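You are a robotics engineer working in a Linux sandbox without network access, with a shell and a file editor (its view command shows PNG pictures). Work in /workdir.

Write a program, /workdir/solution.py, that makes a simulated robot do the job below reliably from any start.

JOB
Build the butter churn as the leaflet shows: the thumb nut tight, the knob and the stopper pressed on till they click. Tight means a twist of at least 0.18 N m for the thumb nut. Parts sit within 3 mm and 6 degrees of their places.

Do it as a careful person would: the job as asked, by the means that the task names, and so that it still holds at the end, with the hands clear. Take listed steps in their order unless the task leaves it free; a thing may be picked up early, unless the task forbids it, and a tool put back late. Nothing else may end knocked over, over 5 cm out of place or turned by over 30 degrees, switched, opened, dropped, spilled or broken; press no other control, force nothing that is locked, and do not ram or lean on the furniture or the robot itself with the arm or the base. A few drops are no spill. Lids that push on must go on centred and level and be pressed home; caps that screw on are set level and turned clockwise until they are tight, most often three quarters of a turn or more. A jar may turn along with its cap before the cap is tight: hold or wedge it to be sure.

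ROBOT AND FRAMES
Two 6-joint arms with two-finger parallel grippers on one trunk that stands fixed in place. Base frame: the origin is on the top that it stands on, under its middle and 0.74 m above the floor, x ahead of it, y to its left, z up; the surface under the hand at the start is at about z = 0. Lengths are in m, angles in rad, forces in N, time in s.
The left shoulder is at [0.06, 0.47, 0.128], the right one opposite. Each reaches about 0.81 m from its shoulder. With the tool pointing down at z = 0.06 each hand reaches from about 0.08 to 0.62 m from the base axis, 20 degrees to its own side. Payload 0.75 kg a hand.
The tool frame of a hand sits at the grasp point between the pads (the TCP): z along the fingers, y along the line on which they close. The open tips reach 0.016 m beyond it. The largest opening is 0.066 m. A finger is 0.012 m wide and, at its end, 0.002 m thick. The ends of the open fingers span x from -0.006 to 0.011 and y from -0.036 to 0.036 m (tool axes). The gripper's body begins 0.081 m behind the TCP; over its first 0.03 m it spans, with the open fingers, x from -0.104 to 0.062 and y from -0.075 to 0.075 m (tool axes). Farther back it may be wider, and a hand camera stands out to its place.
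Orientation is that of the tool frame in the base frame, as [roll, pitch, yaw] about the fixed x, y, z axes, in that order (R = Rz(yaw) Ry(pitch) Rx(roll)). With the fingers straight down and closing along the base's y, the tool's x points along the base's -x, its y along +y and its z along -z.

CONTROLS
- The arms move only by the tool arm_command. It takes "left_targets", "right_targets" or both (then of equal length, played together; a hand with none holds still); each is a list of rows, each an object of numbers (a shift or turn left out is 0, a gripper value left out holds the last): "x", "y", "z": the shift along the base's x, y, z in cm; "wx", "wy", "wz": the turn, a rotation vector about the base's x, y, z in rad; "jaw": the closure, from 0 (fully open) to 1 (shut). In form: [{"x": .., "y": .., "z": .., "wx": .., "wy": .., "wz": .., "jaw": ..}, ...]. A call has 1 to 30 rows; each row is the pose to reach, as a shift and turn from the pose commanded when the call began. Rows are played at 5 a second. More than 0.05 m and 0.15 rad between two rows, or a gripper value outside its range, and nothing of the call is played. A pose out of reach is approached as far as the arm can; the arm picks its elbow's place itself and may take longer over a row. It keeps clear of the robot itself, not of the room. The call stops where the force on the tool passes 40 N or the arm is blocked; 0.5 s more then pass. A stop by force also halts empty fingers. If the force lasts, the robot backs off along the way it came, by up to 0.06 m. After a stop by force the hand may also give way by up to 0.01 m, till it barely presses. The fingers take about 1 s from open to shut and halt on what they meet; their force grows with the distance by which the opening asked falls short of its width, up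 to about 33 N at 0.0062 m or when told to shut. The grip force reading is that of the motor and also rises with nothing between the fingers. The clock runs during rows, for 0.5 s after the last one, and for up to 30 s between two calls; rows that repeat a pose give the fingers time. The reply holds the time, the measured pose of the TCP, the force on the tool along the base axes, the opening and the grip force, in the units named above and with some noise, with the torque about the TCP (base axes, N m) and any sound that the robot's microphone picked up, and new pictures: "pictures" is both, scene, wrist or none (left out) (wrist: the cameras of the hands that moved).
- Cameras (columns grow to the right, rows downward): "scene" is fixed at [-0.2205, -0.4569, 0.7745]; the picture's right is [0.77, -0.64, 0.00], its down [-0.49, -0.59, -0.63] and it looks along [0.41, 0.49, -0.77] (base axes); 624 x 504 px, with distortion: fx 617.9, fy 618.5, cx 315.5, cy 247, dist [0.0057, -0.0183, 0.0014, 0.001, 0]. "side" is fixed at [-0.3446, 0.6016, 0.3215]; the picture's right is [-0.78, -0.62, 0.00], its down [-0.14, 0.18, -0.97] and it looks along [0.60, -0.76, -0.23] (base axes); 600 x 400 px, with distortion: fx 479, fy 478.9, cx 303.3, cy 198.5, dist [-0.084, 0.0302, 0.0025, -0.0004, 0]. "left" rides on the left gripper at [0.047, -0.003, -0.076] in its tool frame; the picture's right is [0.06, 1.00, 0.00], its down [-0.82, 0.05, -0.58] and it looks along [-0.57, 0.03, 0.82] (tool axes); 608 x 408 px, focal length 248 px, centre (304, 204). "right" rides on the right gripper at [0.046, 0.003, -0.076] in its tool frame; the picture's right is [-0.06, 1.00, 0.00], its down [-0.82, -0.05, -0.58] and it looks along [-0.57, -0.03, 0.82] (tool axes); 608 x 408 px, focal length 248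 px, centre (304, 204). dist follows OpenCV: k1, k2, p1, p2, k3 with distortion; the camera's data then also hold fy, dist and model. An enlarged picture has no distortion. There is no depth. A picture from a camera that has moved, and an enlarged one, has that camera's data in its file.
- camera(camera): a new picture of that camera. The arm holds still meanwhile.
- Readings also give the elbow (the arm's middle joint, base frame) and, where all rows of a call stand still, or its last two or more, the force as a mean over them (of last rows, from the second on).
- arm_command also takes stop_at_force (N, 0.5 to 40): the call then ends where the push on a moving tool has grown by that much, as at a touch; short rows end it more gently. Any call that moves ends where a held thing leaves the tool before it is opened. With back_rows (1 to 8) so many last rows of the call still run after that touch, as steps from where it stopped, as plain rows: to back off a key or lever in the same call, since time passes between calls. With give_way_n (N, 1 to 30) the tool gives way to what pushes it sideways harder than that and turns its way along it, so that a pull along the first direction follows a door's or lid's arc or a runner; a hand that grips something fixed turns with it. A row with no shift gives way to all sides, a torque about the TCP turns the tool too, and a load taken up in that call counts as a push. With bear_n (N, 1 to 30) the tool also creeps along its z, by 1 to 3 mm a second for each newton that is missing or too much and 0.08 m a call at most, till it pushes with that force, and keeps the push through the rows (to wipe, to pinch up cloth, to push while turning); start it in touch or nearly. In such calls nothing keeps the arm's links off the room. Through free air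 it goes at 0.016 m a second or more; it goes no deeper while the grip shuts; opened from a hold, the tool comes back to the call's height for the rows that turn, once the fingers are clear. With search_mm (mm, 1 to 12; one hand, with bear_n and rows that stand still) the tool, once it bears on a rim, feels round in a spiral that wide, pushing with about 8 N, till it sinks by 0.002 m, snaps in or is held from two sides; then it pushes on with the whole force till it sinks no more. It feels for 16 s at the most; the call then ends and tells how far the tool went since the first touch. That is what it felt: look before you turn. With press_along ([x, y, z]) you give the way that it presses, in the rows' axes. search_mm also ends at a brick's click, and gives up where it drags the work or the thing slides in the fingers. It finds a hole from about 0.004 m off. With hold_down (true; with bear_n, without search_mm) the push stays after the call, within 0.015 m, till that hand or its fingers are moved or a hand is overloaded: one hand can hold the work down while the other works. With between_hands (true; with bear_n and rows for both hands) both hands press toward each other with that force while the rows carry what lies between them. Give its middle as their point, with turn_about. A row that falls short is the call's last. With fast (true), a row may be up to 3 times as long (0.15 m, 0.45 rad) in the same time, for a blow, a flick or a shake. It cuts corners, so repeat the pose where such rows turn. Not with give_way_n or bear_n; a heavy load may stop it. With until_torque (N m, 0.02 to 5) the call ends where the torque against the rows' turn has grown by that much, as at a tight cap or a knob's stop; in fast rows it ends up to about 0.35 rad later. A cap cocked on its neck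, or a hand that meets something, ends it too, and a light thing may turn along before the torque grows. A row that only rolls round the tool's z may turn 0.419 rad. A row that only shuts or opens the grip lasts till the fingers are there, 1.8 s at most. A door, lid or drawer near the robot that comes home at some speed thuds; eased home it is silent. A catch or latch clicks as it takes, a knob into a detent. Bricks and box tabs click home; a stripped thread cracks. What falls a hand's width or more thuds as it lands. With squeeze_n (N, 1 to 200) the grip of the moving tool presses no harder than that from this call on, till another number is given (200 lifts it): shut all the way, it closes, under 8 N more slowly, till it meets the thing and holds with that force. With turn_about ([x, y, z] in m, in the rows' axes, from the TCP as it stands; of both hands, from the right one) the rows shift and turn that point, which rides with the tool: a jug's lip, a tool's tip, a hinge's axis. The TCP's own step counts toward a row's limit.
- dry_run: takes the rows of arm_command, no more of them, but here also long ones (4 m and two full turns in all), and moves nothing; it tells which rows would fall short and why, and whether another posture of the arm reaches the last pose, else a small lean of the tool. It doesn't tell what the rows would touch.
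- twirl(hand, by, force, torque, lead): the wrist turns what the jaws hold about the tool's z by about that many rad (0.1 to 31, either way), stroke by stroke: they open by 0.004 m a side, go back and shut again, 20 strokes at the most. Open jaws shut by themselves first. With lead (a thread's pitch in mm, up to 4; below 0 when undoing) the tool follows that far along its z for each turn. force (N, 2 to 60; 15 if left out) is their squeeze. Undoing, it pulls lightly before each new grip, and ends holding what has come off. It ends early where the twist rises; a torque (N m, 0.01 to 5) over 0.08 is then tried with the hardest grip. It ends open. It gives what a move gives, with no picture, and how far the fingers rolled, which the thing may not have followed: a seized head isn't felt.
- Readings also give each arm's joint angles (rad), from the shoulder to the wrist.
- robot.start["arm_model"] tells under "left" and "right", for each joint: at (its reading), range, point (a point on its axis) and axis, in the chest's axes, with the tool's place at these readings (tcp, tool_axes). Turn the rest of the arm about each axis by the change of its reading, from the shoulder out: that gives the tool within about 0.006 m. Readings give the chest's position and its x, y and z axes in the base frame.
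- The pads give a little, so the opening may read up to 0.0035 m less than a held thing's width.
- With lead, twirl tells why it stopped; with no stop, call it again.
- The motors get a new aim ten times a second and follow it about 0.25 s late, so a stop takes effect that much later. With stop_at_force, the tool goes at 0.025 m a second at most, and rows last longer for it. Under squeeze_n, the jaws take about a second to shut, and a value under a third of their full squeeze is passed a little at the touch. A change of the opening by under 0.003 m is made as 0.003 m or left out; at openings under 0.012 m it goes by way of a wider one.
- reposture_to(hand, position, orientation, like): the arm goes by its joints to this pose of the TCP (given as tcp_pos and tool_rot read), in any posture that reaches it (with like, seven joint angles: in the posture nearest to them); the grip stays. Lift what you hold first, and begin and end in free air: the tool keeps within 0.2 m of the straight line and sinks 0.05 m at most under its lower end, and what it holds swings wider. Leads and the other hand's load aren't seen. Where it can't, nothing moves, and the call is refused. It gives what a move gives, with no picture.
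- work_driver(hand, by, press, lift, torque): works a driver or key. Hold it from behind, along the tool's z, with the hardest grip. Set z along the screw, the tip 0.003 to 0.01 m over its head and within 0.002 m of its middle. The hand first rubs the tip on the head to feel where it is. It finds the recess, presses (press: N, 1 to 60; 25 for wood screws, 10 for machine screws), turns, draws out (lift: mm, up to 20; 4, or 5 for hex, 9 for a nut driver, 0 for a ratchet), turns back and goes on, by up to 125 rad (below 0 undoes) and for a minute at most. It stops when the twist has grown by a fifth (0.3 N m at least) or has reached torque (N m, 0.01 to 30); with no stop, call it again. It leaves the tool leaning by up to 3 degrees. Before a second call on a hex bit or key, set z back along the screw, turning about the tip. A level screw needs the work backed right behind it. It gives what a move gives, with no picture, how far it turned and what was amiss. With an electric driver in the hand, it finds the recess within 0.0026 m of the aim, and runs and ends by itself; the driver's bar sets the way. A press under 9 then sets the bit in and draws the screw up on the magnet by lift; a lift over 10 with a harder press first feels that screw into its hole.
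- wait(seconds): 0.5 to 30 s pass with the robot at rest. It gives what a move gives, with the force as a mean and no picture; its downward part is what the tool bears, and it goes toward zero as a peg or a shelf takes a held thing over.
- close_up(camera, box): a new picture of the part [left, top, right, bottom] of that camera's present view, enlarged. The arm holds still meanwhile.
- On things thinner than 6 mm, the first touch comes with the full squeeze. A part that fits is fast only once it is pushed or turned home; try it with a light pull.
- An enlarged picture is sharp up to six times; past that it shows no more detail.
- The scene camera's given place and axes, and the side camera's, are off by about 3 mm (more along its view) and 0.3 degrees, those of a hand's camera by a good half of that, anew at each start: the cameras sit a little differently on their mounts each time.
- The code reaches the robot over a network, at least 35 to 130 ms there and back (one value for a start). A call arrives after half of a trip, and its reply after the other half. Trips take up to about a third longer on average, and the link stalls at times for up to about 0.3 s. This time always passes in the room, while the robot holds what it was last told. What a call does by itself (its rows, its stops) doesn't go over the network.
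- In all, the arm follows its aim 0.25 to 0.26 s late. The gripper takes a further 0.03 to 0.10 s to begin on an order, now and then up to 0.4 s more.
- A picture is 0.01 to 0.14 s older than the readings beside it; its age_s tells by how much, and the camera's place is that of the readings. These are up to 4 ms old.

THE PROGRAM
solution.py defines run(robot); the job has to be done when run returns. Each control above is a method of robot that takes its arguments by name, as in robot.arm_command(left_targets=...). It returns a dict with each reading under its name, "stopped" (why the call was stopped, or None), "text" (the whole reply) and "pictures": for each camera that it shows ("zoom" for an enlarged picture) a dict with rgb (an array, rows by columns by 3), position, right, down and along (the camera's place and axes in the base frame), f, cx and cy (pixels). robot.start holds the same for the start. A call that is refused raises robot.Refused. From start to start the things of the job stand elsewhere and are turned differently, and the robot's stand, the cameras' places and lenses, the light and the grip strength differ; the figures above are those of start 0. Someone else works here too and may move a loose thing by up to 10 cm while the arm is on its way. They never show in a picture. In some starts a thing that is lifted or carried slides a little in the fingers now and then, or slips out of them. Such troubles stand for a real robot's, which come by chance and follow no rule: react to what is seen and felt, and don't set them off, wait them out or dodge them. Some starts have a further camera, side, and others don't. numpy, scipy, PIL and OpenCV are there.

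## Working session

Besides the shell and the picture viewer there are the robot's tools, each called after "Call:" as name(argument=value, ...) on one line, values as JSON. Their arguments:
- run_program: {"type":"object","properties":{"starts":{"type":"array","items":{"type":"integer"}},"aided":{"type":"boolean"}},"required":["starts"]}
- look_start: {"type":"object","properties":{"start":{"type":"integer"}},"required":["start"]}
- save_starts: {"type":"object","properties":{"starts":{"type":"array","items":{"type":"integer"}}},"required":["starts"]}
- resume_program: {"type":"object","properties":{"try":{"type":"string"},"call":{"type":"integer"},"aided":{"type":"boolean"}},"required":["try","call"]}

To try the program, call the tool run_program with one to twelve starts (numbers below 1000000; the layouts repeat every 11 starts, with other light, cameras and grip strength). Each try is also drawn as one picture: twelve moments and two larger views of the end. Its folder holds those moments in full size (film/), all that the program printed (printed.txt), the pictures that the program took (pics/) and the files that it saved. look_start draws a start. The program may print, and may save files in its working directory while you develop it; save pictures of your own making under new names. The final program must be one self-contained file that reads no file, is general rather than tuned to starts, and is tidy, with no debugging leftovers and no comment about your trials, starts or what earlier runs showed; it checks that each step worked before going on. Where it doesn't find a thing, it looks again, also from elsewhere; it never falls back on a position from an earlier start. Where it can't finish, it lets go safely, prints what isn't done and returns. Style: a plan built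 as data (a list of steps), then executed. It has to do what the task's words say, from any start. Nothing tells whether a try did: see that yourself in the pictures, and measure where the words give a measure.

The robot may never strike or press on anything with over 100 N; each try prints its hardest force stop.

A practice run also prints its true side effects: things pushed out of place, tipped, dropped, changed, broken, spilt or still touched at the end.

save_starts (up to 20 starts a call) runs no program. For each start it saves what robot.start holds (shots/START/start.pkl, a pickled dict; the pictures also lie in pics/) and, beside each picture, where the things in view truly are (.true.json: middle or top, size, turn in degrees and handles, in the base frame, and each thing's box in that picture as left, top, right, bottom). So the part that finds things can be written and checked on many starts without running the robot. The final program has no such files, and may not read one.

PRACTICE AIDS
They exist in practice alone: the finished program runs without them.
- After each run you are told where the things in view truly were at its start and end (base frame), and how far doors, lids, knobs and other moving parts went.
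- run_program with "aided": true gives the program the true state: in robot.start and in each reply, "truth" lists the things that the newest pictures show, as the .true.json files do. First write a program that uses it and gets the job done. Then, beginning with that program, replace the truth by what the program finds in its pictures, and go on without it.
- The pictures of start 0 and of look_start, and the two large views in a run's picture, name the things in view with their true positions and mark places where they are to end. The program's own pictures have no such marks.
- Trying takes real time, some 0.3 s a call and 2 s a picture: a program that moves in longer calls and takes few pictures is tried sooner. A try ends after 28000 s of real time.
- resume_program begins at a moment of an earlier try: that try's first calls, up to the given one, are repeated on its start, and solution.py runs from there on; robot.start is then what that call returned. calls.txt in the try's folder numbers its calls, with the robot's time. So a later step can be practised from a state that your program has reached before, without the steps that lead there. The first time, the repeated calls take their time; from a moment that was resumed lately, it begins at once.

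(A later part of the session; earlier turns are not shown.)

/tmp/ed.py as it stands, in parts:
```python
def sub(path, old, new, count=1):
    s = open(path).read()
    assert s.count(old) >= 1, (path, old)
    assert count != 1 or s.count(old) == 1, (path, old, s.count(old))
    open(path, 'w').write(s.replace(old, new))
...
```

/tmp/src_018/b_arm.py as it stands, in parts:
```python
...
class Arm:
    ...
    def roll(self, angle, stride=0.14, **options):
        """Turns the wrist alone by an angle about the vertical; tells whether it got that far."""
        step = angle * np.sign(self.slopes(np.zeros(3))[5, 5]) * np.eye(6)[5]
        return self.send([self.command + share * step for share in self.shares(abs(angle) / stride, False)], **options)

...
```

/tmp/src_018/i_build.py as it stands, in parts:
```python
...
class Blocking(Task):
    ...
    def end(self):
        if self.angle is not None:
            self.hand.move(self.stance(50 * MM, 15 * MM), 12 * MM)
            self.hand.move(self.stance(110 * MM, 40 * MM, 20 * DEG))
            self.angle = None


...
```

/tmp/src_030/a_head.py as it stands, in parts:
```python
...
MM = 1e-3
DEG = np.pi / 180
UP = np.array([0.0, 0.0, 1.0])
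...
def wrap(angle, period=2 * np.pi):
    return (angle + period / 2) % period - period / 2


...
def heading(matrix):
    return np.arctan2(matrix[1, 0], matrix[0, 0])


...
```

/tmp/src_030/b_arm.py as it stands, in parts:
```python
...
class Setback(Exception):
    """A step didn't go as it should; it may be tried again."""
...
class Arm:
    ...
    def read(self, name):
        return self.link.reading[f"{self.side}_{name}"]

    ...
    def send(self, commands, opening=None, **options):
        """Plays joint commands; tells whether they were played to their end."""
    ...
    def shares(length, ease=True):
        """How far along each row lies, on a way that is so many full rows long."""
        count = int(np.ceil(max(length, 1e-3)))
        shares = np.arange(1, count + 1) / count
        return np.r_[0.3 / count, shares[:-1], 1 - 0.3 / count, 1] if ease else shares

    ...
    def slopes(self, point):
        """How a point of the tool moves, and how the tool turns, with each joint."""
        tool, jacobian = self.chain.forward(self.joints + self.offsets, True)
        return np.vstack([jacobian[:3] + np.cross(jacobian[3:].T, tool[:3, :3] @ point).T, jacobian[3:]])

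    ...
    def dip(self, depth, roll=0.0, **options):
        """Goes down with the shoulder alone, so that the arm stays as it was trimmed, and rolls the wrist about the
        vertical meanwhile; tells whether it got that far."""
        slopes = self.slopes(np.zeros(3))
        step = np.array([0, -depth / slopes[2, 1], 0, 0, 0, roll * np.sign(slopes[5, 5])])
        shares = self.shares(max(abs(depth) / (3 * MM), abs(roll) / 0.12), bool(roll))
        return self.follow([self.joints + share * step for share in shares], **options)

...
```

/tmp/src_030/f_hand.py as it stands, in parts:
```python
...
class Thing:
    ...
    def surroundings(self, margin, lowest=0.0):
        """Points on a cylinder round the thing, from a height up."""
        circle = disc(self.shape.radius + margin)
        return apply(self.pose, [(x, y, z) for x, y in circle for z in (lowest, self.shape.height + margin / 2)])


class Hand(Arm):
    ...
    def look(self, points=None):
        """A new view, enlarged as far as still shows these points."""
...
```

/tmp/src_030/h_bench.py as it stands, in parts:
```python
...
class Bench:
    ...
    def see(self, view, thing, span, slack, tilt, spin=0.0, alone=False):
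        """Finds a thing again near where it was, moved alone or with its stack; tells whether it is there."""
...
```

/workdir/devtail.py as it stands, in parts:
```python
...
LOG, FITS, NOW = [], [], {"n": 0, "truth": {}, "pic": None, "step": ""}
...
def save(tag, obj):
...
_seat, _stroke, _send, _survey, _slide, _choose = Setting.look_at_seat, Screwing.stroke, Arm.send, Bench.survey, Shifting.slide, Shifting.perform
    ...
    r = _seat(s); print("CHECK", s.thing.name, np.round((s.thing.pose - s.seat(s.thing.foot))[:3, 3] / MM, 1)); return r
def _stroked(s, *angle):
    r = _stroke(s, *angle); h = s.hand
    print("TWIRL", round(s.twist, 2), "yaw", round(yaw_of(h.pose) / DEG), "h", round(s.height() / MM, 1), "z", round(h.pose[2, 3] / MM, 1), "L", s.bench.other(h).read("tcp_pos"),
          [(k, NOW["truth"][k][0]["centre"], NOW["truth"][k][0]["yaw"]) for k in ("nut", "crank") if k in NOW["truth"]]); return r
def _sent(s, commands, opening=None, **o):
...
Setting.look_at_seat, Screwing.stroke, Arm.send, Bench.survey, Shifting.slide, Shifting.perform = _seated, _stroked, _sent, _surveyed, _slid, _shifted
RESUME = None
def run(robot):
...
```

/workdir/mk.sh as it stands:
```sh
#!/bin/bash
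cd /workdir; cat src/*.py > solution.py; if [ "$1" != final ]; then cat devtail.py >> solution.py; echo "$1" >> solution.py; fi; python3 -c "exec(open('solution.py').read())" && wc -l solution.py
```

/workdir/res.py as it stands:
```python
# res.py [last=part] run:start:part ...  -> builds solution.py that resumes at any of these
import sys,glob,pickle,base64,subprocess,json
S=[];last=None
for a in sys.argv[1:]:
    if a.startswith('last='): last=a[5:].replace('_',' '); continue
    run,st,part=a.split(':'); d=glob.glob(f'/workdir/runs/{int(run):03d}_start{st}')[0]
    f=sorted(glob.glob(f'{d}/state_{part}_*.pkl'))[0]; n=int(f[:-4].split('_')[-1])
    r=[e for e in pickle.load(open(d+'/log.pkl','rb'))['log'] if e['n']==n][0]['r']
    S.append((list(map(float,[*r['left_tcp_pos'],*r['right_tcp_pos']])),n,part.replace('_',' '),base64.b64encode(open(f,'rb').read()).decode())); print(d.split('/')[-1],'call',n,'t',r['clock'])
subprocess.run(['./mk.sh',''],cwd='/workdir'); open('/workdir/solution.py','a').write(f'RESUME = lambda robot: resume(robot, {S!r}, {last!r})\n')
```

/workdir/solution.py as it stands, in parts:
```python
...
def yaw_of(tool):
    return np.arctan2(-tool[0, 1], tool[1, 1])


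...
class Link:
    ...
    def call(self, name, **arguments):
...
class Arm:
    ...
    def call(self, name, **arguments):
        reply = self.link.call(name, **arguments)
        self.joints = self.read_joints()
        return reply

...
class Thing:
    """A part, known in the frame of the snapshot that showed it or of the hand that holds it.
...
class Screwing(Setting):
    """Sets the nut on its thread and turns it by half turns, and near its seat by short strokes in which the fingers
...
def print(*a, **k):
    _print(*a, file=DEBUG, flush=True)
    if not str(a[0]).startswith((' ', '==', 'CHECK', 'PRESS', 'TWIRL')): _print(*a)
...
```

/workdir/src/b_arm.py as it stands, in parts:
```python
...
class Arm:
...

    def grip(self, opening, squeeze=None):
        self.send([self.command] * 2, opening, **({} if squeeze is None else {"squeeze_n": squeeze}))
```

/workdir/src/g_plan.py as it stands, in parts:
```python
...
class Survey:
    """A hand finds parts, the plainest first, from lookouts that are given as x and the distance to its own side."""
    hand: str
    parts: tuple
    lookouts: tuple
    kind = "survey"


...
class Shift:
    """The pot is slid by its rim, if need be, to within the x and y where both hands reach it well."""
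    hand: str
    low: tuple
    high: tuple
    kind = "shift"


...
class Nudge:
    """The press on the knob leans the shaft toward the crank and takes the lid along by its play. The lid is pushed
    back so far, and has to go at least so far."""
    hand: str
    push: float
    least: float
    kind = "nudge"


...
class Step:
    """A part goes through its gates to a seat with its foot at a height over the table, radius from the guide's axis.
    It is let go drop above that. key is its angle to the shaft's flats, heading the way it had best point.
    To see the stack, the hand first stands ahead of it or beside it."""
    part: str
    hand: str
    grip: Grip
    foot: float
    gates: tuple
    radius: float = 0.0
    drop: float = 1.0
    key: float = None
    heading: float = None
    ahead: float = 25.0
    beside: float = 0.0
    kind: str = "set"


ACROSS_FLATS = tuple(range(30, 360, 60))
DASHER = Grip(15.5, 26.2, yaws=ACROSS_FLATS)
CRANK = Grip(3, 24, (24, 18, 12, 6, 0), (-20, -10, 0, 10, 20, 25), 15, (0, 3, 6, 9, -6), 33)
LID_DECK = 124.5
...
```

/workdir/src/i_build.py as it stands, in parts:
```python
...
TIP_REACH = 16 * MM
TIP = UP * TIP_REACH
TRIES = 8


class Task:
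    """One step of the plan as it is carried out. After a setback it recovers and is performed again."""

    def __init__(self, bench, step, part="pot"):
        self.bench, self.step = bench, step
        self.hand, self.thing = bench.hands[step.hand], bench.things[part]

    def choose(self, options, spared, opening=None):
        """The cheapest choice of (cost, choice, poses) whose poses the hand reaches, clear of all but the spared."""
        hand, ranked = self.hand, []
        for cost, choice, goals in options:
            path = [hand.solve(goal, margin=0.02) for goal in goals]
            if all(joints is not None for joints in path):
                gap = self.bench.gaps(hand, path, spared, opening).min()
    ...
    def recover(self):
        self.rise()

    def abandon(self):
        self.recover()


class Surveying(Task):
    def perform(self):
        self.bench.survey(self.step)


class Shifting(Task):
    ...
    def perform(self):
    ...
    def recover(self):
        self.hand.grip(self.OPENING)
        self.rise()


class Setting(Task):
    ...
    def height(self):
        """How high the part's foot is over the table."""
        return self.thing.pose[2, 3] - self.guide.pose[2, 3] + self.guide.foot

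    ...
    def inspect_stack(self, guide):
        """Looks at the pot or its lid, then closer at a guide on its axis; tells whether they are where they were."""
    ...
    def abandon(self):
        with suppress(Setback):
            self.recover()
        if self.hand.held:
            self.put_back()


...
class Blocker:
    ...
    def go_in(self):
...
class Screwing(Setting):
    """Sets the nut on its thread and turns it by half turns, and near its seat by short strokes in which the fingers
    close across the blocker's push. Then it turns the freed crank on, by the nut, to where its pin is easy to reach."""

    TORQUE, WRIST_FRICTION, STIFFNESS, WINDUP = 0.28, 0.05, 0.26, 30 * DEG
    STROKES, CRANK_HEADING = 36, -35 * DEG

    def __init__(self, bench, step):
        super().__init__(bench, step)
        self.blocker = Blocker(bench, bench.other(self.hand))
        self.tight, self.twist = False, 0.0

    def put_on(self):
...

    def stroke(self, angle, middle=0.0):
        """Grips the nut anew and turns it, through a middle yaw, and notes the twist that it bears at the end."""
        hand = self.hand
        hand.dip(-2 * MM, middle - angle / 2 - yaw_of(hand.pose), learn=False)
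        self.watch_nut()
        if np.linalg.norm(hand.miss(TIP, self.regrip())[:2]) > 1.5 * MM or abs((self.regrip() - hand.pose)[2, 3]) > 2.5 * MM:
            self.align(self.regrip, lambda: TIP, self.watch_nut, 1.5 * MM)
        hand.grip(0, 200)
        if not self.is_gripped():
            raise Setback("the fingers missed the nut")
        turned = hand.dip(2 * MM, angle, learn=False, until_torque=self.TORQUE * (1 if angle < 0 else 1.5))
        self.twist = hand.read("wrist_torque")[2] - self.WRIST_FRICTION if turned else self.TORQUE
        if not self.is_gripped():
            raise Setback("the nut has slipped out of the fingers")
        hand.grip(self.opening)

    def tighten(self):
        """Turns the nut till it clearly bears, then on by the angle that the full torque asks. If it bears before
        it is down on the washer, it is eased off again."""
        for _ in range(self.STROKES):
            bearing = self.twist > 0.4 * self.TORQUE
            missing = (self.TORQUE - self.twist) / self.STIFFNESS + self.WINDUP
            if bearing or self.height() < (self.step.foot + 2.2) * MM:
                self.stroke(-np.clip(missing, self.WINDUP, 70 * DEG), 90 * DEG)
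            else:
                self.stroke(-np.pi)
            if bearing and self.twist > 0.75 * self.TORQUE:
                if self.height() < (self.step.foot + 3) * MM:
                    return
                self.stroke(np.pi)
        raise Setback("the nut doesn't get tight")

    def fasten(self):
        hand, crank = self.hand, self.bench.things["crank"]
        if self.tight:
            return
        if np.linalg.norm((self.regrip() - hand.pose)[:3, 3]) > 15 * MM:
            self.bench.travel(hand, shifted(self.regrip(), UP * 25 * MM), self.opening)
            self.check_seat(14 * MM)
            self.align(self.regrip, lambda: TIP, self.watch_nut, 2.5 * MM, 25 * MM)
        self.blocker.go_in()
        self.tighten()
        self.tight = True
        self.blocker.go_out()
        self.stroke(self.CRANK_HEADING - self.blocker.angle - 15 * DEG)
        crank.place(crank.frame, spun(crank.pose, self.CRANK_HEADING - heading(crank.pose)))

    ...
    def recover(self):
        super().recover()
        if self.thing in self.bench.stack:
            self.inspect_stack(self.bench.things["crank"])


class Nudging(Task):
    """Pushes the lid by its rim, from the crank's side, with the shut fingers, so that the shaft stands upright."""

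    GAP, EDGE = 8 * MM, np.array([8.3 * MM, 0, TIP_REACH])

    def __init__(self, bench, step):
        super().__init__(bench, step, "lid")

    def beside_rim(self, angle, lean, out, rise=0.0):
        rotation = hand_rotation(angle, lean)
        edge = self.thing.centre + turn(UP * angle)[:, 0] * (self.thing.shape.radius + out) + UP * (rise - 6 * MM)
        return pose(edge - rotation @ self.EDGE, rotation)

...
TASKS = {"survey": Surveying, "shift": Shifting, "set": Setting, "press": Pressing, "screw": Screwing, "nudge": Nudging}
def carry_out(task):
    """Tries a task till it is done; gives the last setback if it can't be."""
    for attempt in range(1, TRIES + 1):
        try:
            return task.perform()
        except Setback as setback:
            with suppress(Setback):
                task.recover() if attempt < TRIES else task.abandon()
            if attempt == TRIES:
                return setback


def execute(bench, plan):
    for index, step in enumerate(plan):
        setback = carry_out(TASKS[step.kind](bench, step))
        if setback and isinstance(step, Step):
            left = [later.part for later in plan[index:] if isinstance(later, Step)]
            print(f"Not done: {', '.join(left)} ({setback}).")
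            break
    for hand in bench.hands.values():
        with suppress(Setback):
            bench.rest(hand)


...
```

```bash
cd /workdir && sed -n 262,346p src/i_build.py; cat /tmp/ed.py; for d in runs/027_start90*; do grep TWIRL $d/debug.txt | awk '{printf "%s/%s ", $2, $6}'; echo; done
```

```text
            goal = self.carry(self.bench.top + 22 * MM, angle - yaw_of(goal))
            return shifted(goal, [0, self.step.beside * MM * (1 if self.hand.side == "left" else -1), 0])
        return shifted(goal, turn(UP * yaw_of(goal))[:, 0] * self.step.ahead * MM)

    def choose_angle(self):
        step, options = self.step, []
        for angle in np.arange(0, 360, 15 if step.key is None else 60) * DEG:
            goals = [self.stand_off(angle), self.carry(self.bench.top, angle), self.carry((step.foot + step.drop) * MM, angle)]
            cost = abs(yaw_of(goals[1])) if step.heading is None else abs(wrap(angle - step.heading * DEG))
            options.append((cost, angle, goals[bool(step.beside):]))
        self.angle = self.choose(options, self.bench.under(self.seat(self.bench.top)[:3, 3]))

    def inspect_stack(self, guide):
        """Looks at the pot or its lid, then closer at a guide on its axis; tells whether they are where they were."""
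        bench, hand, base = self.bench, self.hand, self.bench.base
        if not bench.sight(hand, base, 25 * MM):
            return False
        if guide is base:
            return not (self.step.radius and hand.held) or bench.find_hole(hand, base)
        guide.place(base.frame, pose(base.pose[:3, 3] + UP * (guide.foot - base.foot), turn(UP * heading(guide.pose))))
        lowest = max(guide.shape.height - (55 if base.name == "pot" else 30) * MM, 0)
        view = hand.look(guide.surroundings(18 * MM if base.name == "pot" else 8 * MM, lowest))
        span = 8 * MM if base.name == "pot" else 3 * MM
        return bench.see(view, guide, span, 1.5 * MM, 0.7 * DEG, np.pi, alone=True)

    def hover_over_stack(self):
        bench, hand = self.bench, self.hand
        self.gate, self.touching = self.step.gates[0], False
        for _ in range(3):
            self.choose_angle()
            bench.travel(hand, self.stand_off(self.angle))
            expected = self.seat(0.0)
            if not self.inspect_stack(self.guide):
                bench.find_churn(hand)
            elif np.linalg.norm((self.seat(0.0) - expected)[:2, 3]) < 25 * MM:
                self.choose_angle()
                return
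        raise Setback("the churn isn't where it is looked for")

    def watch_both(self):
        """Sees the held part and the gate's landmark in one view. Once they may touch, that may be pushed or hidden."""
        thing, landmark = self.thing, self.bench.things[self.gate.landmark or self.gate.guide]
        circle = disc(np.clip(thing.shape.radius + 8 * MM, 20 * MM, 30 * MM))
        points = apply(thing.pose, [(x, y, z) for x, y in circle for z in (-20 * MM, min(thing.shape.height, 35 * MM))])
        if len(landmark.shape.face_radii):
            points = np.vstack([points, landmark.surroundings(2 * MM, landmark.shape.face[2])])
        view = self.hand.look(points)
        self.watch_held(view)
        alone, spin = self.touching and landmark.hinge is not None, 0.0 if landmark.name == "lid" else 4 * DEG
        seen = any(self.bench.see(view, landmark, span, 1 * MM, 0.5 * DEG, spin, alone) for span in (3.5 * MM, 8 * MM))
        if not (seen or self.touching or self.bench.see(view, self.bench.base, 8 * MM, 1 * MM, 0.5 * DEG)):
            raise Setback(f"the {landmark.name} isn't seen under the {thing.name}")
        if self.gate.peeps:
            self.watch_guide(view)

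    def watch_guide(self, view):
        """Finds what peeps out of the guide. With the seat off its axis, that only tells how it has turned."""
        guide, known = self.guide, self.guide.pose
        if self.bench.see(view, guide, 2 * MM, 1 * MM, 0.5 * DEG, 12 * DEG, alone=True) and self.step.radius:
            x, y, _ = apply(inverse(known), self.seat(self.gate.height * MM)[:3, 3])
            guide.place(view.frame, spun(known, np.arctan2(y, x)))

    def line_up(self, height, tolerance, above):
        self.align(lambda: self.carry(height), lambda: self.thing.local[:3, 3], self.watch_both, tolerance, above)

    def rub(self, size, fading, count):
        """Leans on the part a little and stirs it round."""
        self.hand.shake(self.hand.command + 0.006 * np.eye(6)[1], size, 60 * DEG, fading, count)

    def pass_gate(self, gate):
        """Sets the part in line, pushes it gently into the fit, and rubs it round on the rim if it doesn't go in."""
        inside, self.gate = (gate.height - gate.depth) * MM, gate
        for attempt in range(4):
            self.line_up(gate.height * MM, gate.tolerance * MM, 4 * MM)
            self.hand.dip(self.height() - inside + 4.5 * MM, learn=False)
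            if (attempt or self.height() > inside - 0.5 * MM) and self.is_gripped():
                self.rub(0.018 + 0.006 * attempt, 0.96, 18)
            self.watch_both()
            beside = np.linalg.norm((self.thing.pose - self.seat(inside))[:2, 3])
            if self.height() < inside and beside < 5 * MM and self.thing.is_level:
                return
        raise Setback(f"the {self.thing.name} doesn't go in")

    def lower(self, height):
        """Takes the part down to a height, and on the way into the middle of the churn if it is on a leaning shaft."""
def sub(path, old, new, count=1):
    s = open(path).read()
    assert s.count(old) >= 1, (path, old)
    assert count != 1 or s.count(old) == 1, (path, old, s.count(old))
    open(path, 'w').write(s.replace(old, new))
H, B, P, A, F, V, D = ['/workdir/src/' + n + '.py' for n in ('h_bench', 'i_build', 'g_plan', 'b_arm', 'f_hand', 'e_vision', 'd_parts')]
0.03/167.0 -0.02/166.7 0.04/166.7 0.02/166.1 0.01/165.8 0.0/165.1 0.02/164.6 0.04/164.1 -0.03/163.7 -0.01/163.2 -0.01/162.9 -0.02/162.2 0.17/161.8 0.29/161.4 0.02/161.2 
-0.02/167.0 0.05/166.6 0.0/166.5 0.03/165.8 0.04/165.6 -0.01/165.0 0.02/164.5 -0.03/163.8 -0.01/163.4 0.03/163.1 0.04/162.4 -0.02/162.1 0.0/161.7 0.04/161.4 0.16/161.1 0.31/161.0 0.0/161.1 
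0.0/166.9 -0.01/166.7 0.01/166.3 0.01/165.8 0.0/165.6 -0.01/165.2 0.01/164.7 -0.01/163.9 0.04/163.7 0.04/163.0 0.01/162.8 0.0/162.1 0.0/161.4 0.06/161.4 0.22/161.0 0.29/161.2 0.01/161.0 
-0.03/167.1 0.02/166.8 0.03/166.7 -0.05/166.1 0.0/165.8 0.01/164.9 0.02/164.7 0.02/164.2 -0.02/163.8 0.03/163.2 0.0/163.0 0.03/162.2 0.18/162.0 0.3/161.4 0.03/161.2 
0.01/166.6 -0.03/166.5 -0.04/166.2 0.0/165.6 0.01/165.3 0.01/164.6 0.02/164.2 -0.01/163.7 0.02/163.3 0.0/162.8 0.0/162.4 0.02/161.8 0.01/161.3 0.09/161.1 0.19/160.9 0.35/160.9 0.0/160.8 
-0.03/166.5 -0.01/166.6 0.03/166.1 0.04/165.6 0.02/165.0 -0.03/164.7 0.01/164.2 -0.02/163.8 -0.01/163.2 0.0/162.8 -0.02/162.3 0.0/161.8 -0.01/161.3 0.08/161.0 0.2/160.9 0.24/160.8 -0.01/160.6 
0.0/166.7 0.04/166.6 0.03/166.0 -0.01/165.6 -0.01/165.2 0.01/164.7 0.03/164.3 0.01/163.7 0.03/163.3 -0.01/162.8 0.04/162.3 0.04/161.8 0.03/161.4 0.0/161.1 0.09/161.0 0.25/160.9 0.26/160.6 0.02/160.7 
0.03/166.9 0.01/166.4 0.0/165.9 -0.02/165.5 0.02/165.2 0.01/164.8 -0.01/164.4 0.02/163.9 0.0/163.6 -0.02/163.0 -0.01/162.5 0.01/162.1 0.03/161.7 0.12/161.4 0.24/161.3 0.01/161.0 
-0.03/166.8 0.02/166.7 -0.04/166.6 0.02/166.0 0.01/165.7 -0.04/164.9 0.0/164.4 -0.01/164.0 0.03/163.7 -0.03/163.1 -0.04/162.6 0.03/162.1 0.02/161.5 0.05/161.3 0.22/161.0 0.28/161.0 -0.02/160.9 
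```

```bash
cd /workdir && rm -rf /tmp/src_031 && cp -r src /tmp/src_031 && cat > /tmp/e1.py <<'EOF'
exec(open('/tmp/ed.py').read())
sub(A, '''    def grip(self, opening, squeeze=None):''', '''    def roll(self, angle, **options):
        """Rolls the wrist about the vertical while the arm keeps its push; tells whether it got that far."""
        step = np.eye(6)[5] * angle * np.sign(self.slopes(np.zeros(3))[5, 5])
        return self.send([self.command + share * step for share in self.shares(abs(angle) / 0.12)], **options)

    def grip(self, opening, squeeze=None):''')
sub(B, '''    """Sets the nut on its thread and turns it by half turns, and near its seat by short strokes in which the fingers
    close across the blocker's push. Then it turns the freed crank on, by the nut, to where its pin is easy to reach."""
''', '''    """Sets the nut on its thread, runs it down by half turns, and tightens it by short strokes in which the fingers
    close across the blocker's push. Then it turns the freed crank on, by the nut, to where its pin is easy to reach."""
''')
sub(B, '''        self.tight, self.twist = False, 0.0
''', '''        self.crank = bench.things["crank"]
        self.snug, self.tight, self.twist = False, False, 0.0
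''')
sub(B, '''    def stroke(self, angle, middle=0.0):
        """Grips the nut anew and turns it, through a middle yaw, and notes the twist that it bears at the end."""
''', '''    def crank_has_turned(self):
        """Finds the crank anew; tells whether it has gone round with the nut."""
        before = heading(self.crank.pose)
        view = self.hand.look(self.crank.surroundings(2 * MM))
        if not self.bench.see(view, self.crank, 3 * MM, 2 * MM, 2 * DEG, np.pi, alone=True):
            raise Setback("the crank isn't seen under the nut")
        return abs(wrap(heading(self.crank.pose) - before)) > 25 * DEG

    def stroke(self, angle, middle=0.0, push=2 * MM):
        """Grips the nut anew and turns it, through a middle yaw, and notes the twist that it bears at the end."""
''')
sub(B, '''        turned = hand.dip(2 * MM, angle, learn=False, until_torque=self.TORQUE * (1 if angle < 0 else 1.5))
''', '''        hand.dip(push, learn=False)
        turned = hand.roll(angle, until_torque=self.TORQUE * (1 if angle < 0 else 1.5))
''')
sub(B, '''    def tighten(self):
''', '''    def is_down(self):
        return self.height() < (self.step.foot + 3) * MM

    def run_down(self):
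        """Bears on the nut while turning it, so that the shaft stays still and the loose crank stays true on its flats,
        till the nut is snug and takes the crank along."""
        for _ in range(self.STROKES):
            if self.snug:
                return
            self.stroke(-np.pi, push=6 * MM)
            self.snug = self.crank_has_turned() and self.is_down()
        raise Setback("the nut doesn't go down")

    def tighten(self):
''')
sub(B, '''            missing = (self.TORQUE - self.twist) / self.STIFFNESS + self.WINDUP
            if bearing or self.height() < (self.step.foot + 2.2) * MM:
                self.stroke(-np.clip(missing, self.WINDUP, 70 * DEG), 90 * DEG)
            else:
                self.stroke(-np.pi)
            if bearing and self.twist > 0.75 * self.TORQUE:
                if self.height() < (self.step.foot + 3) * MM:
                    return
                self.stroke(np.pi)
''', '''            missing = (self.TORQUE - self.twist) / self.STIFFNESS + self.WINDUP
            self.stroke(-np.clip(missing, self.WINDUP, 70 * DEG), 90 * DEG)
            if bearing and self.twist > 0.75 * self.TORQUE:
                if self.is_down():
                    return
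                self.stroke(np.pi)
''')
sub(B, '''        hand, crank = self.hand, self.bench.things["crank"]
        if self.tight:''', '''        hand, crank = self.hand, self.crank
        if self.tight:''')
sub(B, '''        self.blocker.go_in()
        self.tighten()
''', '''        self.run_down()
        self.twist = 0.0
        self.blocker.go_in()
        self.tighten()
''')
sub(B, '''            self.inspect_stack(self.bench.things["crank"])
''', '''            self.inspect_stack(self.crank)
''')
s=open('/workdir/devtail.py').read()
s=s.replace('''def _stroked(s, *angle):
    r = _stroke(s, *angle); h = s.hand''','''def _stroked(s, *angle, **k):
    r = _stroke(s, *angle, **k); h = s.hand''').replace('''for k in ("nut", "crank") if k in NOW["truth"]]); return r''','''for k in ("nut", "crank", "shaft") if k in NOW["truth"]], "seen", round(heading(s.crank.pose) / DEG)); return r''')
open('/workdir/devtail.py','w').write(s)
EOF
python3 /tmp/e1.py && sed -n '/^class Screwing/,/^class Nudging/p' src/i_build.py; ls runs | grep -E "^02[67]"; cat exp_play.py | head -30
```

```text
class Screwing(Setting):
    """Sets the nut on its thread, runs it down by half turns, and tightens it by short strokes in which the fingers
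    close across the blocker's push. Then it turns the freed crank on, by the nut, to where its pin is easy to reach."""

    TORQUE, WRIST_FRICTION, STIFFNESS, WINDUP = 0.28, 0.05, 0.26, 30 * DEG
    STROKES, CRANK_HEADING = 36, -35 * DEG

    def __init__(self, bench, step):
        super().__init__(bench, step)
        self.blocker = Blocker(bench, bench.other(self.hand))
        self.crank = bench.things["crank"]
        self.snug, self.tight, self.twist = False, False, 0.0

    def put_on(self):
        """An upright hand starts the thread at once; a leaning one lets go, to take the nut anew."""
        leaning = any(self.stance[1:])
        self.hand.dip(3 * MM, 0 if leaning else -90 * DEG - yaw_of(self.hand.pose), learn=False, until_torque=self.TORQUE)
        self.release(self.height())
        if leaning:
            self.rise()

    def regrip(self):
        rotation = hand_rotation(yaw_of(self.hand.pose))
        return pose(np.r_[self.thing.centre[:2], self.seat((self.step.foot + 7) * MM)[2, 3]] - rotation @ TIP, rotation)

    def watch_nut(self):
        base = self.bench.base
        view = self.hand.look(base.surroundings(2 * MM, base.shape.face[2]))
        any(self.bench.see(view, base, span, 1.5 * MM, 0.5 * DEG) for span in (8 * MM, 25 * MM))
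        if not self.bench.see(view, self.thing, 3 * MM, 4 * MM, 1 * DEG, alone=True):
            raise Setback("the nut isn't seen on the shaft")

    def crank_has_turned(self):
        """Finds the crank anew; tells whether it has gone round with the nut."""
        before = heading(self.crank.pose)
        view = self.hand.look(self.crank.surroundings(2 * MM))
        if not self.bench.see(view, self.crank, 3 * MM, 2 * MM, 2 * DEG, np.pi, alone=True):
            raise Setback("the crank isn't seen under the nut")
        return abs(wrap(heading(self.crank.pose) - before)) > 25 * DEG

    def stroke(self, angle, middle=0.0, push=2 * MM):
        """Grips the nut anew and turns it, through a middle yaw, and notes the twist that it bears at the end."""
        hand = self.hand
        hand.dip(-2 * MM, middle - angle / 2 - yaw_of(hand.pose), learn=False)
        self.watch_nut()
        if np.linalg.norm(hand.miss(TIP, self.regrip())[:2]) > 1.5 * MM or abs((self.regrip() - hand.pose)[2, 3]) > 2.5 * MM:
            self.align(self.regrip, lambda: TIP, self.watch_nut, 1.5 * MM)
        hand.grip(0, 200)
        if not self.is_gripped():
            raise Setback("the fingers missed the nut")
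        hand.dip(push, learn=False)
        turned = hand.roll(angle, until_torque=self.TORQUE * (1 if angle < 0 else 1.5))
        self.twist = hand.read("wrist_torque")[2] - self.WRIST_FRICTION if turned else self.TORQUE
        if not self.is_gripped():
            raise Setback("the nut has slipped out of the fingers")
        hand.grip(self.opening)

    def is_down(self):
        return self.height() < (self.step.foot + 3) * MM

    def run_down(self):
        """Bears on the nut while turning it, so that the shaft stays still and the loose crank stays true on its flats,
        till the nut is snug and takes the crank along."""
        for _ in range(self.STROKES):
            if self.snug:
                return
            self.stroke(-np.pi, push=6 * MM)
            self.snug = self.crank_has_turned() and self.is_down()
        raise Setback("the nut doesn't go down")

    def tighten(self):
        """Turns the nut till it clearly bears, then on by the angle that the full torque asks. If it bears before
        it is down on the washer, it is eased off again."""
        for _ in range(self.STROKES):
            bearing = self.twist > 0.4 * self.TORQUE
            missing = (self.TORQUE - self.twist) / self.STIFFNESS + self.WINDUP
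            self.stroke(-np.clip(missing, self.WINDUP, 70 * DEG), 90 * DEG)
            if bearing and self.twist > 0.75 * self.TORQUE:
                if self.is_down():
                    return
                self.stroke(np.pi)
        raise Setback("the nut doesn't get tight")

    def fasten(self):
        hand, crank = self.hand, self.crank
        if self.tight:
            return
        if np.linalg.norm((self.regrip() - hand.pose)[:3, 3]) > 15 * MM:
            self.bench.travel(hand, shifted(self.regrip(), UP * 25 * MM), self.opening)
            self.check_seat(14 * MM)
            self.align(self.regrip, lambda: TIP, self.watch_nut, 2.5 * MM, 25 * MM)
        self.run_down()
        self.twist = 0.0
        self.blocker.go_in()
        self.tighten()
        self.tight = True
        self.blocker.go_out()
        self.stroke(self.CRANK_HEADING - self.blocker.angle - 15 * DEG)
        crank.place(crank.frame, spun(crank.pose, self.CRANK_HEADING - heading(crank.pose)))

    def withdraw(self):
        self.rise()
        self.hand.dip(0, -yaw_of(self.hand.pose))
        self.blocker.go_out()

    def recover(self):
        super().recover()
        if self.thing in self.bench.stack:
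            self.inspect_stack(self.crank)


class Nudging(Task):
026_start800
026_start801
026_start802
026_start803
026_start804
026_start805
026_start806
026_start807
026_start808
026_start809
026_start810
026_start811
027_start900
027_start901
027_start902
027_start903
027_start904
027_start905
027_start906
027_start907
027_start908
027_start909
027_start910
027_start911
Thing.astray = False
def report(bench, tag):
    T = {}
    for cam in ("scene", "right"):
        bench.link.call("camera", camera=cam)
        T.update({k: v[0] for k, v in NOW["truth"].items()})
    g = lambda k, f: T[k][f] if k in T else np.nan
    o = lambda k: np.round((np.array(T[k]["centre"]) - T["pot"]["centre"])[:2] * 1e3).astype(int).tolist() if k in T and "pot" in T else None
    h = bench.hands["right"]
    print(f"R {tag} hand {yaw_of(h.pose) / DEG:.0f} nut {g('nut', 'yaw')} shaft {g('shaft', 'yaw')} crank {g('crank', 'yaw')} rel {wrap(g('crank', 'yaw') - g('shaft', 'yaw'), 60)} nut-shaft {(g('nut', 'yaw') - g('shaft', 'yaw')) % 360}"
          f" tq {h.read('wrist_torque')[2]} pot {g('pot', 'centre')} lid {o('lid')} nut {o('nut')} tilt {g('shaft', 'tilt')}/{g('crank', 'tilt')}")
_execute = execute
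def execute(bench, plan):
    t = Screwing(bench, next(p for p in PLAN if getattr(p, "part", "") == "nut")); hand = t.hand
    report(bench, "start")
    if PLAY:
        bench.travel(hand, shifted(t.regrip(), UP * 25 * MM), t.opening)
        t.align(t.regrip, lambda: TIP, t.watch_nut, 2.5 * MM, 25 * MM)
        t.blocker.go_in()
        hand.dip(0, -50 * DEG - yaw_of(hand.pose), learn=False); t.watch_nut()
        t.align(t.regrip, lambda: TIP, t.watch_nut, 1.5 * MM)
        hand.grip(0, 200)
        hand.dip(0, 80 * DEG, learn=False, until_torque=0.15); report(bench, "near")
        for k in range(20):
            hand.dip(0, 4 * DEG, learn=False); report(bench, k)
            if hand.read("wrist_torque")[2] < -0.3: break
        hand.grip(t.opening); report(bench, "open")
        t.blocker.go_out()
        t.stroke(t.CRANK_HEADING - t.blocker.angle + 20 * DEG); t.withdraw(); report(bench, "back")
    _execute(bench, plan[:-1]); report(bench, "knob on")
```

```bash
cd /workdir && cat > /tmp/e2.py <<'EOF'
exec(open('/tmp/ed.py').read())
sub(B, '''            self.stroke(-np.clip(missing, self.WINDUP, 70 * DEG), 90 * DEG)
            if bearing and''', '''            if bearing or self.is_down():
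                self.stroke(-np.clip(missing, self.WINDUP, 70 * DEG), 90 * DEG)
            else:
                self.stroke(-np.pi)
            if bearing and''')
sub(B, '''        till the nut is snug and takes the crank along."""
        for _ in range(self.STROKES):
            if self.snug:
                return
            self.stroke(-np.pi, push=6 * MM)
            self.snug = self.crank_has_turned() and self.is_down()
        raise Setback("the nut doesn't go down")
''', '''        till the nut is snug, or stiff for good, and takes the crank along."""
        misses = 0
        for _ in range(self.STROKES):
            if self.snug:
                return
            self.stroke(-np.pi, push=(6 + misses) * MM)
            misses = misses + 1 if self.crank_has_turned() else 0
            self.snug = misses > (0 if self.is_down() else 3)
        raise Setback("the nut doesn't go down")
''')
EOF
python3 /tmp/e2.py && python3 res.py last=nut 26:804:nut && cat > exp_rel.py <<'EOF'
Thing.astray = False
def report(bench, tag):
    T = {}
    for cam in ("scene", "right"):
        bench.link.call("camera", camera=cam)
        T.update({k: v[0] for k, v in NOW["truth"].items()})
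    g = lambda k, f: T[k][f] if k in T else np.nan
    o = lambda k: np.round((np.array(T[k]["centre"]) - T["pot"]["centre"])[:2] * 1e3).astype(int).tolist() if k in T and "pot" in T else None
    h = bench.hands["right"]
    print(f"R {tag} hand {yaw_of(h.pose) / DEG:.0f} nut {g('nut', 'yaw')} shaft {g('shaft', 'yaw')} crank {g('crank', 'yaw')} rel {wrap(g('crank', 'yaw') - g('shaft', 'yaw'), 60)} nut-shaft {(g('nut', 'yaw') - g('shaft', 'yaw')) % 360}"
          f" lid {o('lid')} nut {o('nut')} tilt {g('shaft', 'tilt')}/{g('crank', 'tilt')}")
_st2 = Screwing.stroke
def _st3(s, *a, **k):
    _st2(s, *a, **k)
    if s.is_down(): report(s.bench, f"tw {s.twist:.2f} h {s.height() / MM:.1f}")
Screwing.stroke = _st3
EOF
cat exp_rel.py >> solution.py
```

```text
2156 solution.py
026_start804 call 463 t 577.9
```

Call:
resume_program(try="026_start804", call=463, aided=true)

```text
start 804: the program ran to its end; ended at 1034 s after 250 calls; force stops 0; side effects: none; picture: runs/034_start804/film.png
truly, at the start (base frame, m): churn pot middle [0.19, -0.036, 0.058], turned -80.0 degrees; churn shaft middle [0.26, -0.311, 0.081], turned -88.0 degrees; wooden dasher middle [0.249, 0.24, 0.016], turned -86.0 degrees; blue spacer middle [0.257, -0.201, 0.011], turned -88.0 degrees; wooden dasher middle [0.243, 0.143, 0.016], turned -86.0 degrees; churn lid middle [0.114, 0.208, 0.018], turned -86.0 degrees; white bush middle [0.204, -0.258, 0.014], turned -88.0 degrees; red crank middle [0.077, -0.257, 0.016], turned -88.0 degrees; steel washer middle [0.139, -0.322, 0.016], turned -88.0 degrees; green stopper middle [0.155, 0.113, 0.016], turned -86.0 degrees; thumb nut middle [0.139, -0.255, 0.012], turned -88.0 degrees; black knob middle [0.142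, -0.198, 0.021], turned -88.0 degrees; napkin middle [0.315, 0.443, 0.02], its own corners [[0.324, 0.457, 0.001], [0.218, 0.387, 0.003], [0.215, 0.483, 0.008], [0.319, 0.418, 0.054]], 19% lying open; shaft tray middle [0.169, -0.259, 0.011], turned -88.0 degrees; dasher tray middle [0.17, 0.186, 0.007], turned -86.0 degrees; churn leaflet middle [0.474, -0.049, 0.133], turned -86.0 degrees
truly, at the end (base frame, m): churn pot middle [0.205, -0.037, 0.058], turned -81.0 degrees; churn shaft middle [0.205, -0.037, 0.097], turned -41.0 degrees; churn lid middle [0.205, -0.036, 0.122], turned 28.0 degrees; white bush middle [0.205, -0.036, 0.134], turned -150.0 degrees; red crank middle [0.225, -0.052, 0.157], turned -38.0 degrees; steel washer middle [0.205, -0.036, 0.158], turned -60.0 degrees; green stopper middle [0.235, -0.019, 0.126], turned -76.0 degrees; thumb nut middle [0.205, -0.036, 0.167], turned -109.0 degrees; black knob middle [0.142, -0.198, 0.021], turned -88.0 degrees; shaft tray middle [0.169, -0.259, 0.011], turned -88.0 degrees; dasher tray middle [0.17, 0.186, 0.007], turned -86.0 degrees; napkin middle [0.315, 0.443, 0.02], its own corners [[0.324, 0.457, 0.001], [0.218, 0.387, 0.003], [0.215, 0.483, 0.008], [0.319, 0.418, 0.054]], 19% lying open; churn leaflet middle [0.474, -0.049, 0.133], turned -86.0 degrees
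R tw 0.03 h 162.4 hand -90 nut -136.0 shaft -145.0 crank -143.0 rel 2.0 nut-shaft 9.0 lid [-1, -1] nut [-1, -3] tilt 1/5
R tw 0.02 h 162.2 hand -90 nut 44.0 shaft -150.0 crank -147.0 rel 3.0 nut-shaft 194.0 lid [-1, -1] nut [-3, -2] tilt 1/3
R tw 0.06 h 161.5 hand -90 nut -136.0 shaft -155.0 crank -152.0 rel 3.0 nut-shaft 19.0 lid [-1, -1] nut [-3, -2] tilt 1/1
R tw 0.02 h 161.1 hand -90 nut 45.0 shaft 27.0 crank 29.0 rel 2.0 nut-shaft 18.0 lid [-1, -1] nut [0, 0] tilt 0/0
R tw -0.01 h 161.0 hand 55 nut -23.0 shaft -36.0 crank -34.0 rel 2.0 nut-shaft 13.0 lid [1, 1] nut [1, 0] tilt 0/0
R tw 0.06 h 161.1 hand 55 nut -93.0 shaft -105.0 crank -103.0 rel 2.0 nut-shaft 12.0 lid [0, 1] nut [0, 0] tilt 0/0
R tw 0.02 h 161.1 hand 55 nut -163.0 shaft -176.0 crank -173.0 rel 3.0 nut-shaft 13.0 lid [1, 1] nut [0, 0] tilt 0/0
R tw -0.02 h 161.2 hand 55 nut 128.0 shaft 116.0 crank 118.0 rel 2.0 nut-shaft 12.0 lid [1, 1] nut [0, 1] tilt 0/0
R tw 0.14 h 161.0 hand 55 nut 67.0 shaft 94.0 crank 96.0 rel 2.0 nut-shaft 333.0 lid [1, 1] nut [-1, 2] tilt 1/1
R tw 0.28 h 161.1 hand 64 nut 22.0 shaft 90.0 crank 92.0 rel 2.0 nut-shaft 292.0 lid [-1, 2] nut [-1, 3] tilt 1/1
R tw 0.05 h 160.8 hand -64 nut -109.0 shaft -41.0 crank -38.0 rel 3.0 nut-shaft 292.0 lid [0, 1] nut [0, 1] tilt 0/0
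end #713 t 1033.7
```

```bash
cd /workdir && cat > /tmp/e3.py <<'EOF'
exec(open('/tmp/ed.py').read())
sub(B, '''TIP = UP * TIP_REACH
TRIES = 8
''', '''TIP = UP * TIP_REACH
''')
sub(B, '''it recovers and is performed again."""

    def __init__(self, bench, step, part="pot"):''', '''it recovers and is performed again."""

    TRIES = 8

    def __init__(self, bench, step, part="pot"):''')
sub(B, '''    GAP, EDGE = 8 * MM, np.array([8.3 * MM, 0, TIP_REACH])
''', '''    TRIES, GAP, EDGE = 3, 8 * MM, np.array([8.3 * MM, 0, TIP_REACH])
''')
sub(B, '''    for attempt in range(1, TRIES + 1):
        try:
            return task.perform()
        except Setback as setback:
            with suppress(Setback):
                task.recover() if attempt < TRIES else task.abandon()
            if attempt == TRIES:
                return setback
''', '''    for tries_left in reversed(range(task.TRIES)):
        try:
            return task.perform()
        except Setback as setback:
            with suppress(Setback):
                task.recover() if tries_left else task.abandon()
            if not tries_left:
                return setback
''')
sub(B, '''    for index, step in enumerate(plan):
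        setback = carry_out(TASKS[step.kind](bench, step))
        if setback and isinstance(step, Step):
            left = [later.part for later in plan[index:] if isinstance(later, Step)]
            print(f"Not done: {', '.join(left)} ({setback}).")
            break
''', '''    """Carries out the steps in their order, up to a failed one that is a part of the job and not only a help to it."""
    for index, step in enumerate(plan):
        setback = carry_out(TASKS[step.kind](bench, step))
        if setback and step.job:
            print(f"Not done: {', '.join(later.job for later in plan[index:] if later.job)} ({setback}).")
            break
''')
sub(P, '''    kind = "survey"
''', '''    kind, job = "survey", None
''')
sub(P, '''    kind = "shift"
''', '''    kind, job = "shift", None
''')
sub(P, '''    kind = "nudge"
''', '''    kind, job = "nudge", "setting the shaft upright"
''')
sub(P, '''    kind: str = "set"
''', '''    kind: str = "set"

    @property
    def job(self):
        return f"fitting the {self.part}"
''')
s=open('/workdir/devtail.py').read()
if '_nudge' not in s:
    s=s.replace('RESUME = None', '''_nudge, _wl = Nudging.perform, Nudging.watch_lid
def _nudged(s):
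    NOW["step"] = "nudge"; print(f"== nudge #{NOW['n']}"); s.hand.call("wait", seconds=0.5); save("nudge", s.bench)
    try: _nudge(s)
    except Setback as e: print(f"SETBACK nudge #{NOW['n']}: {e}"); raise
def _watched(s):
    _wl(s); print("CHECK lid", np.round(s.thing.centre / MM, 1), "F", s.hand.read("contact_force"), [(k, NOW["truth"][k][0]["centre"]) for k in ("pot", "lid", "nut") if k in NOW["truth"]])
Nudging.perform, Nudging.watch_lid = _nudged, _watched
RESUME = None''')
    open('/workdir/devtail.py','w').write(s)
EOF
python3 /tmp/e3.py && grep -n "TRIES" src/* exp_inject.py mock.py; ./mk.sh ""; timeout 500 python3 mock.py 0 2>&1 | tail -8
```

```text
src/i_build.py:12:    TRIES = 8
src/i_build.py:674:    TRIES, GAP, EDGE = 3, 8 * MM, np.array([8.3 * MM, 0, TIP_REACH])
src/i_build.py:717:    for tries_left in reversed(range(task.TRIES)):
exp_inject.py:42:TRIES = 5
2169 solution.py
    ~~~~~~~~~~~^^
  File "src/i_build.py", line 651, in fasten
    self.run_down()
    ~~~~~~~~~~~~~^^
  File "src/i_build.py", line 622, in run_down
    self.stroke(-np.pi, push=(6 + misses) * MM)
    ~~~~~~~~~~~^^^^^^^^^^^^^^^^^^^^^^^^^^^^^^^^
TypeError: stk() got an unexpected keyword argument 'push'
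```

```bash
cd /workdir && sed -i 's/^TRIES = 5/Task.TRIES = 5/' exp_inject.py; grep -n "stk" -B2 -A8 mock.py | head -60
```

```text
68-Setting.perform=perf
69-_st=Screwing.stroke
70:def stk(s,a,m=0.0):
71-    Setting.is_gripped,old=lambda s:True,Setting.is_gripped
72-    try: _st(s,a,m)
73-    finally: Setting.is_gripped=old
74-    if a>-3 and not m: w=next(w for w in M.W if w[0]=='crank'); w[1]=spun(w[1],s.CRANK_HEADING-heading(w[1]))
75-    s.twist=.3
76:Screwing.stroke=stk
77-_t=Setting.take
78-def tk(s): _t(s); s.g0=yaw_of(s.hand.pose)
79-Setting.take=tk
80-_print=print
81-def print(*a,**k):
82-    if not str(a[0])[:5] in('CHECK','PRESS','TWIRL'): _print(*a,**k)
83-for st in map(int,sys.argv[1:]):
84-    M=Mock(st); t0=time.time(); print(st,len(M.W),end=': ')
```

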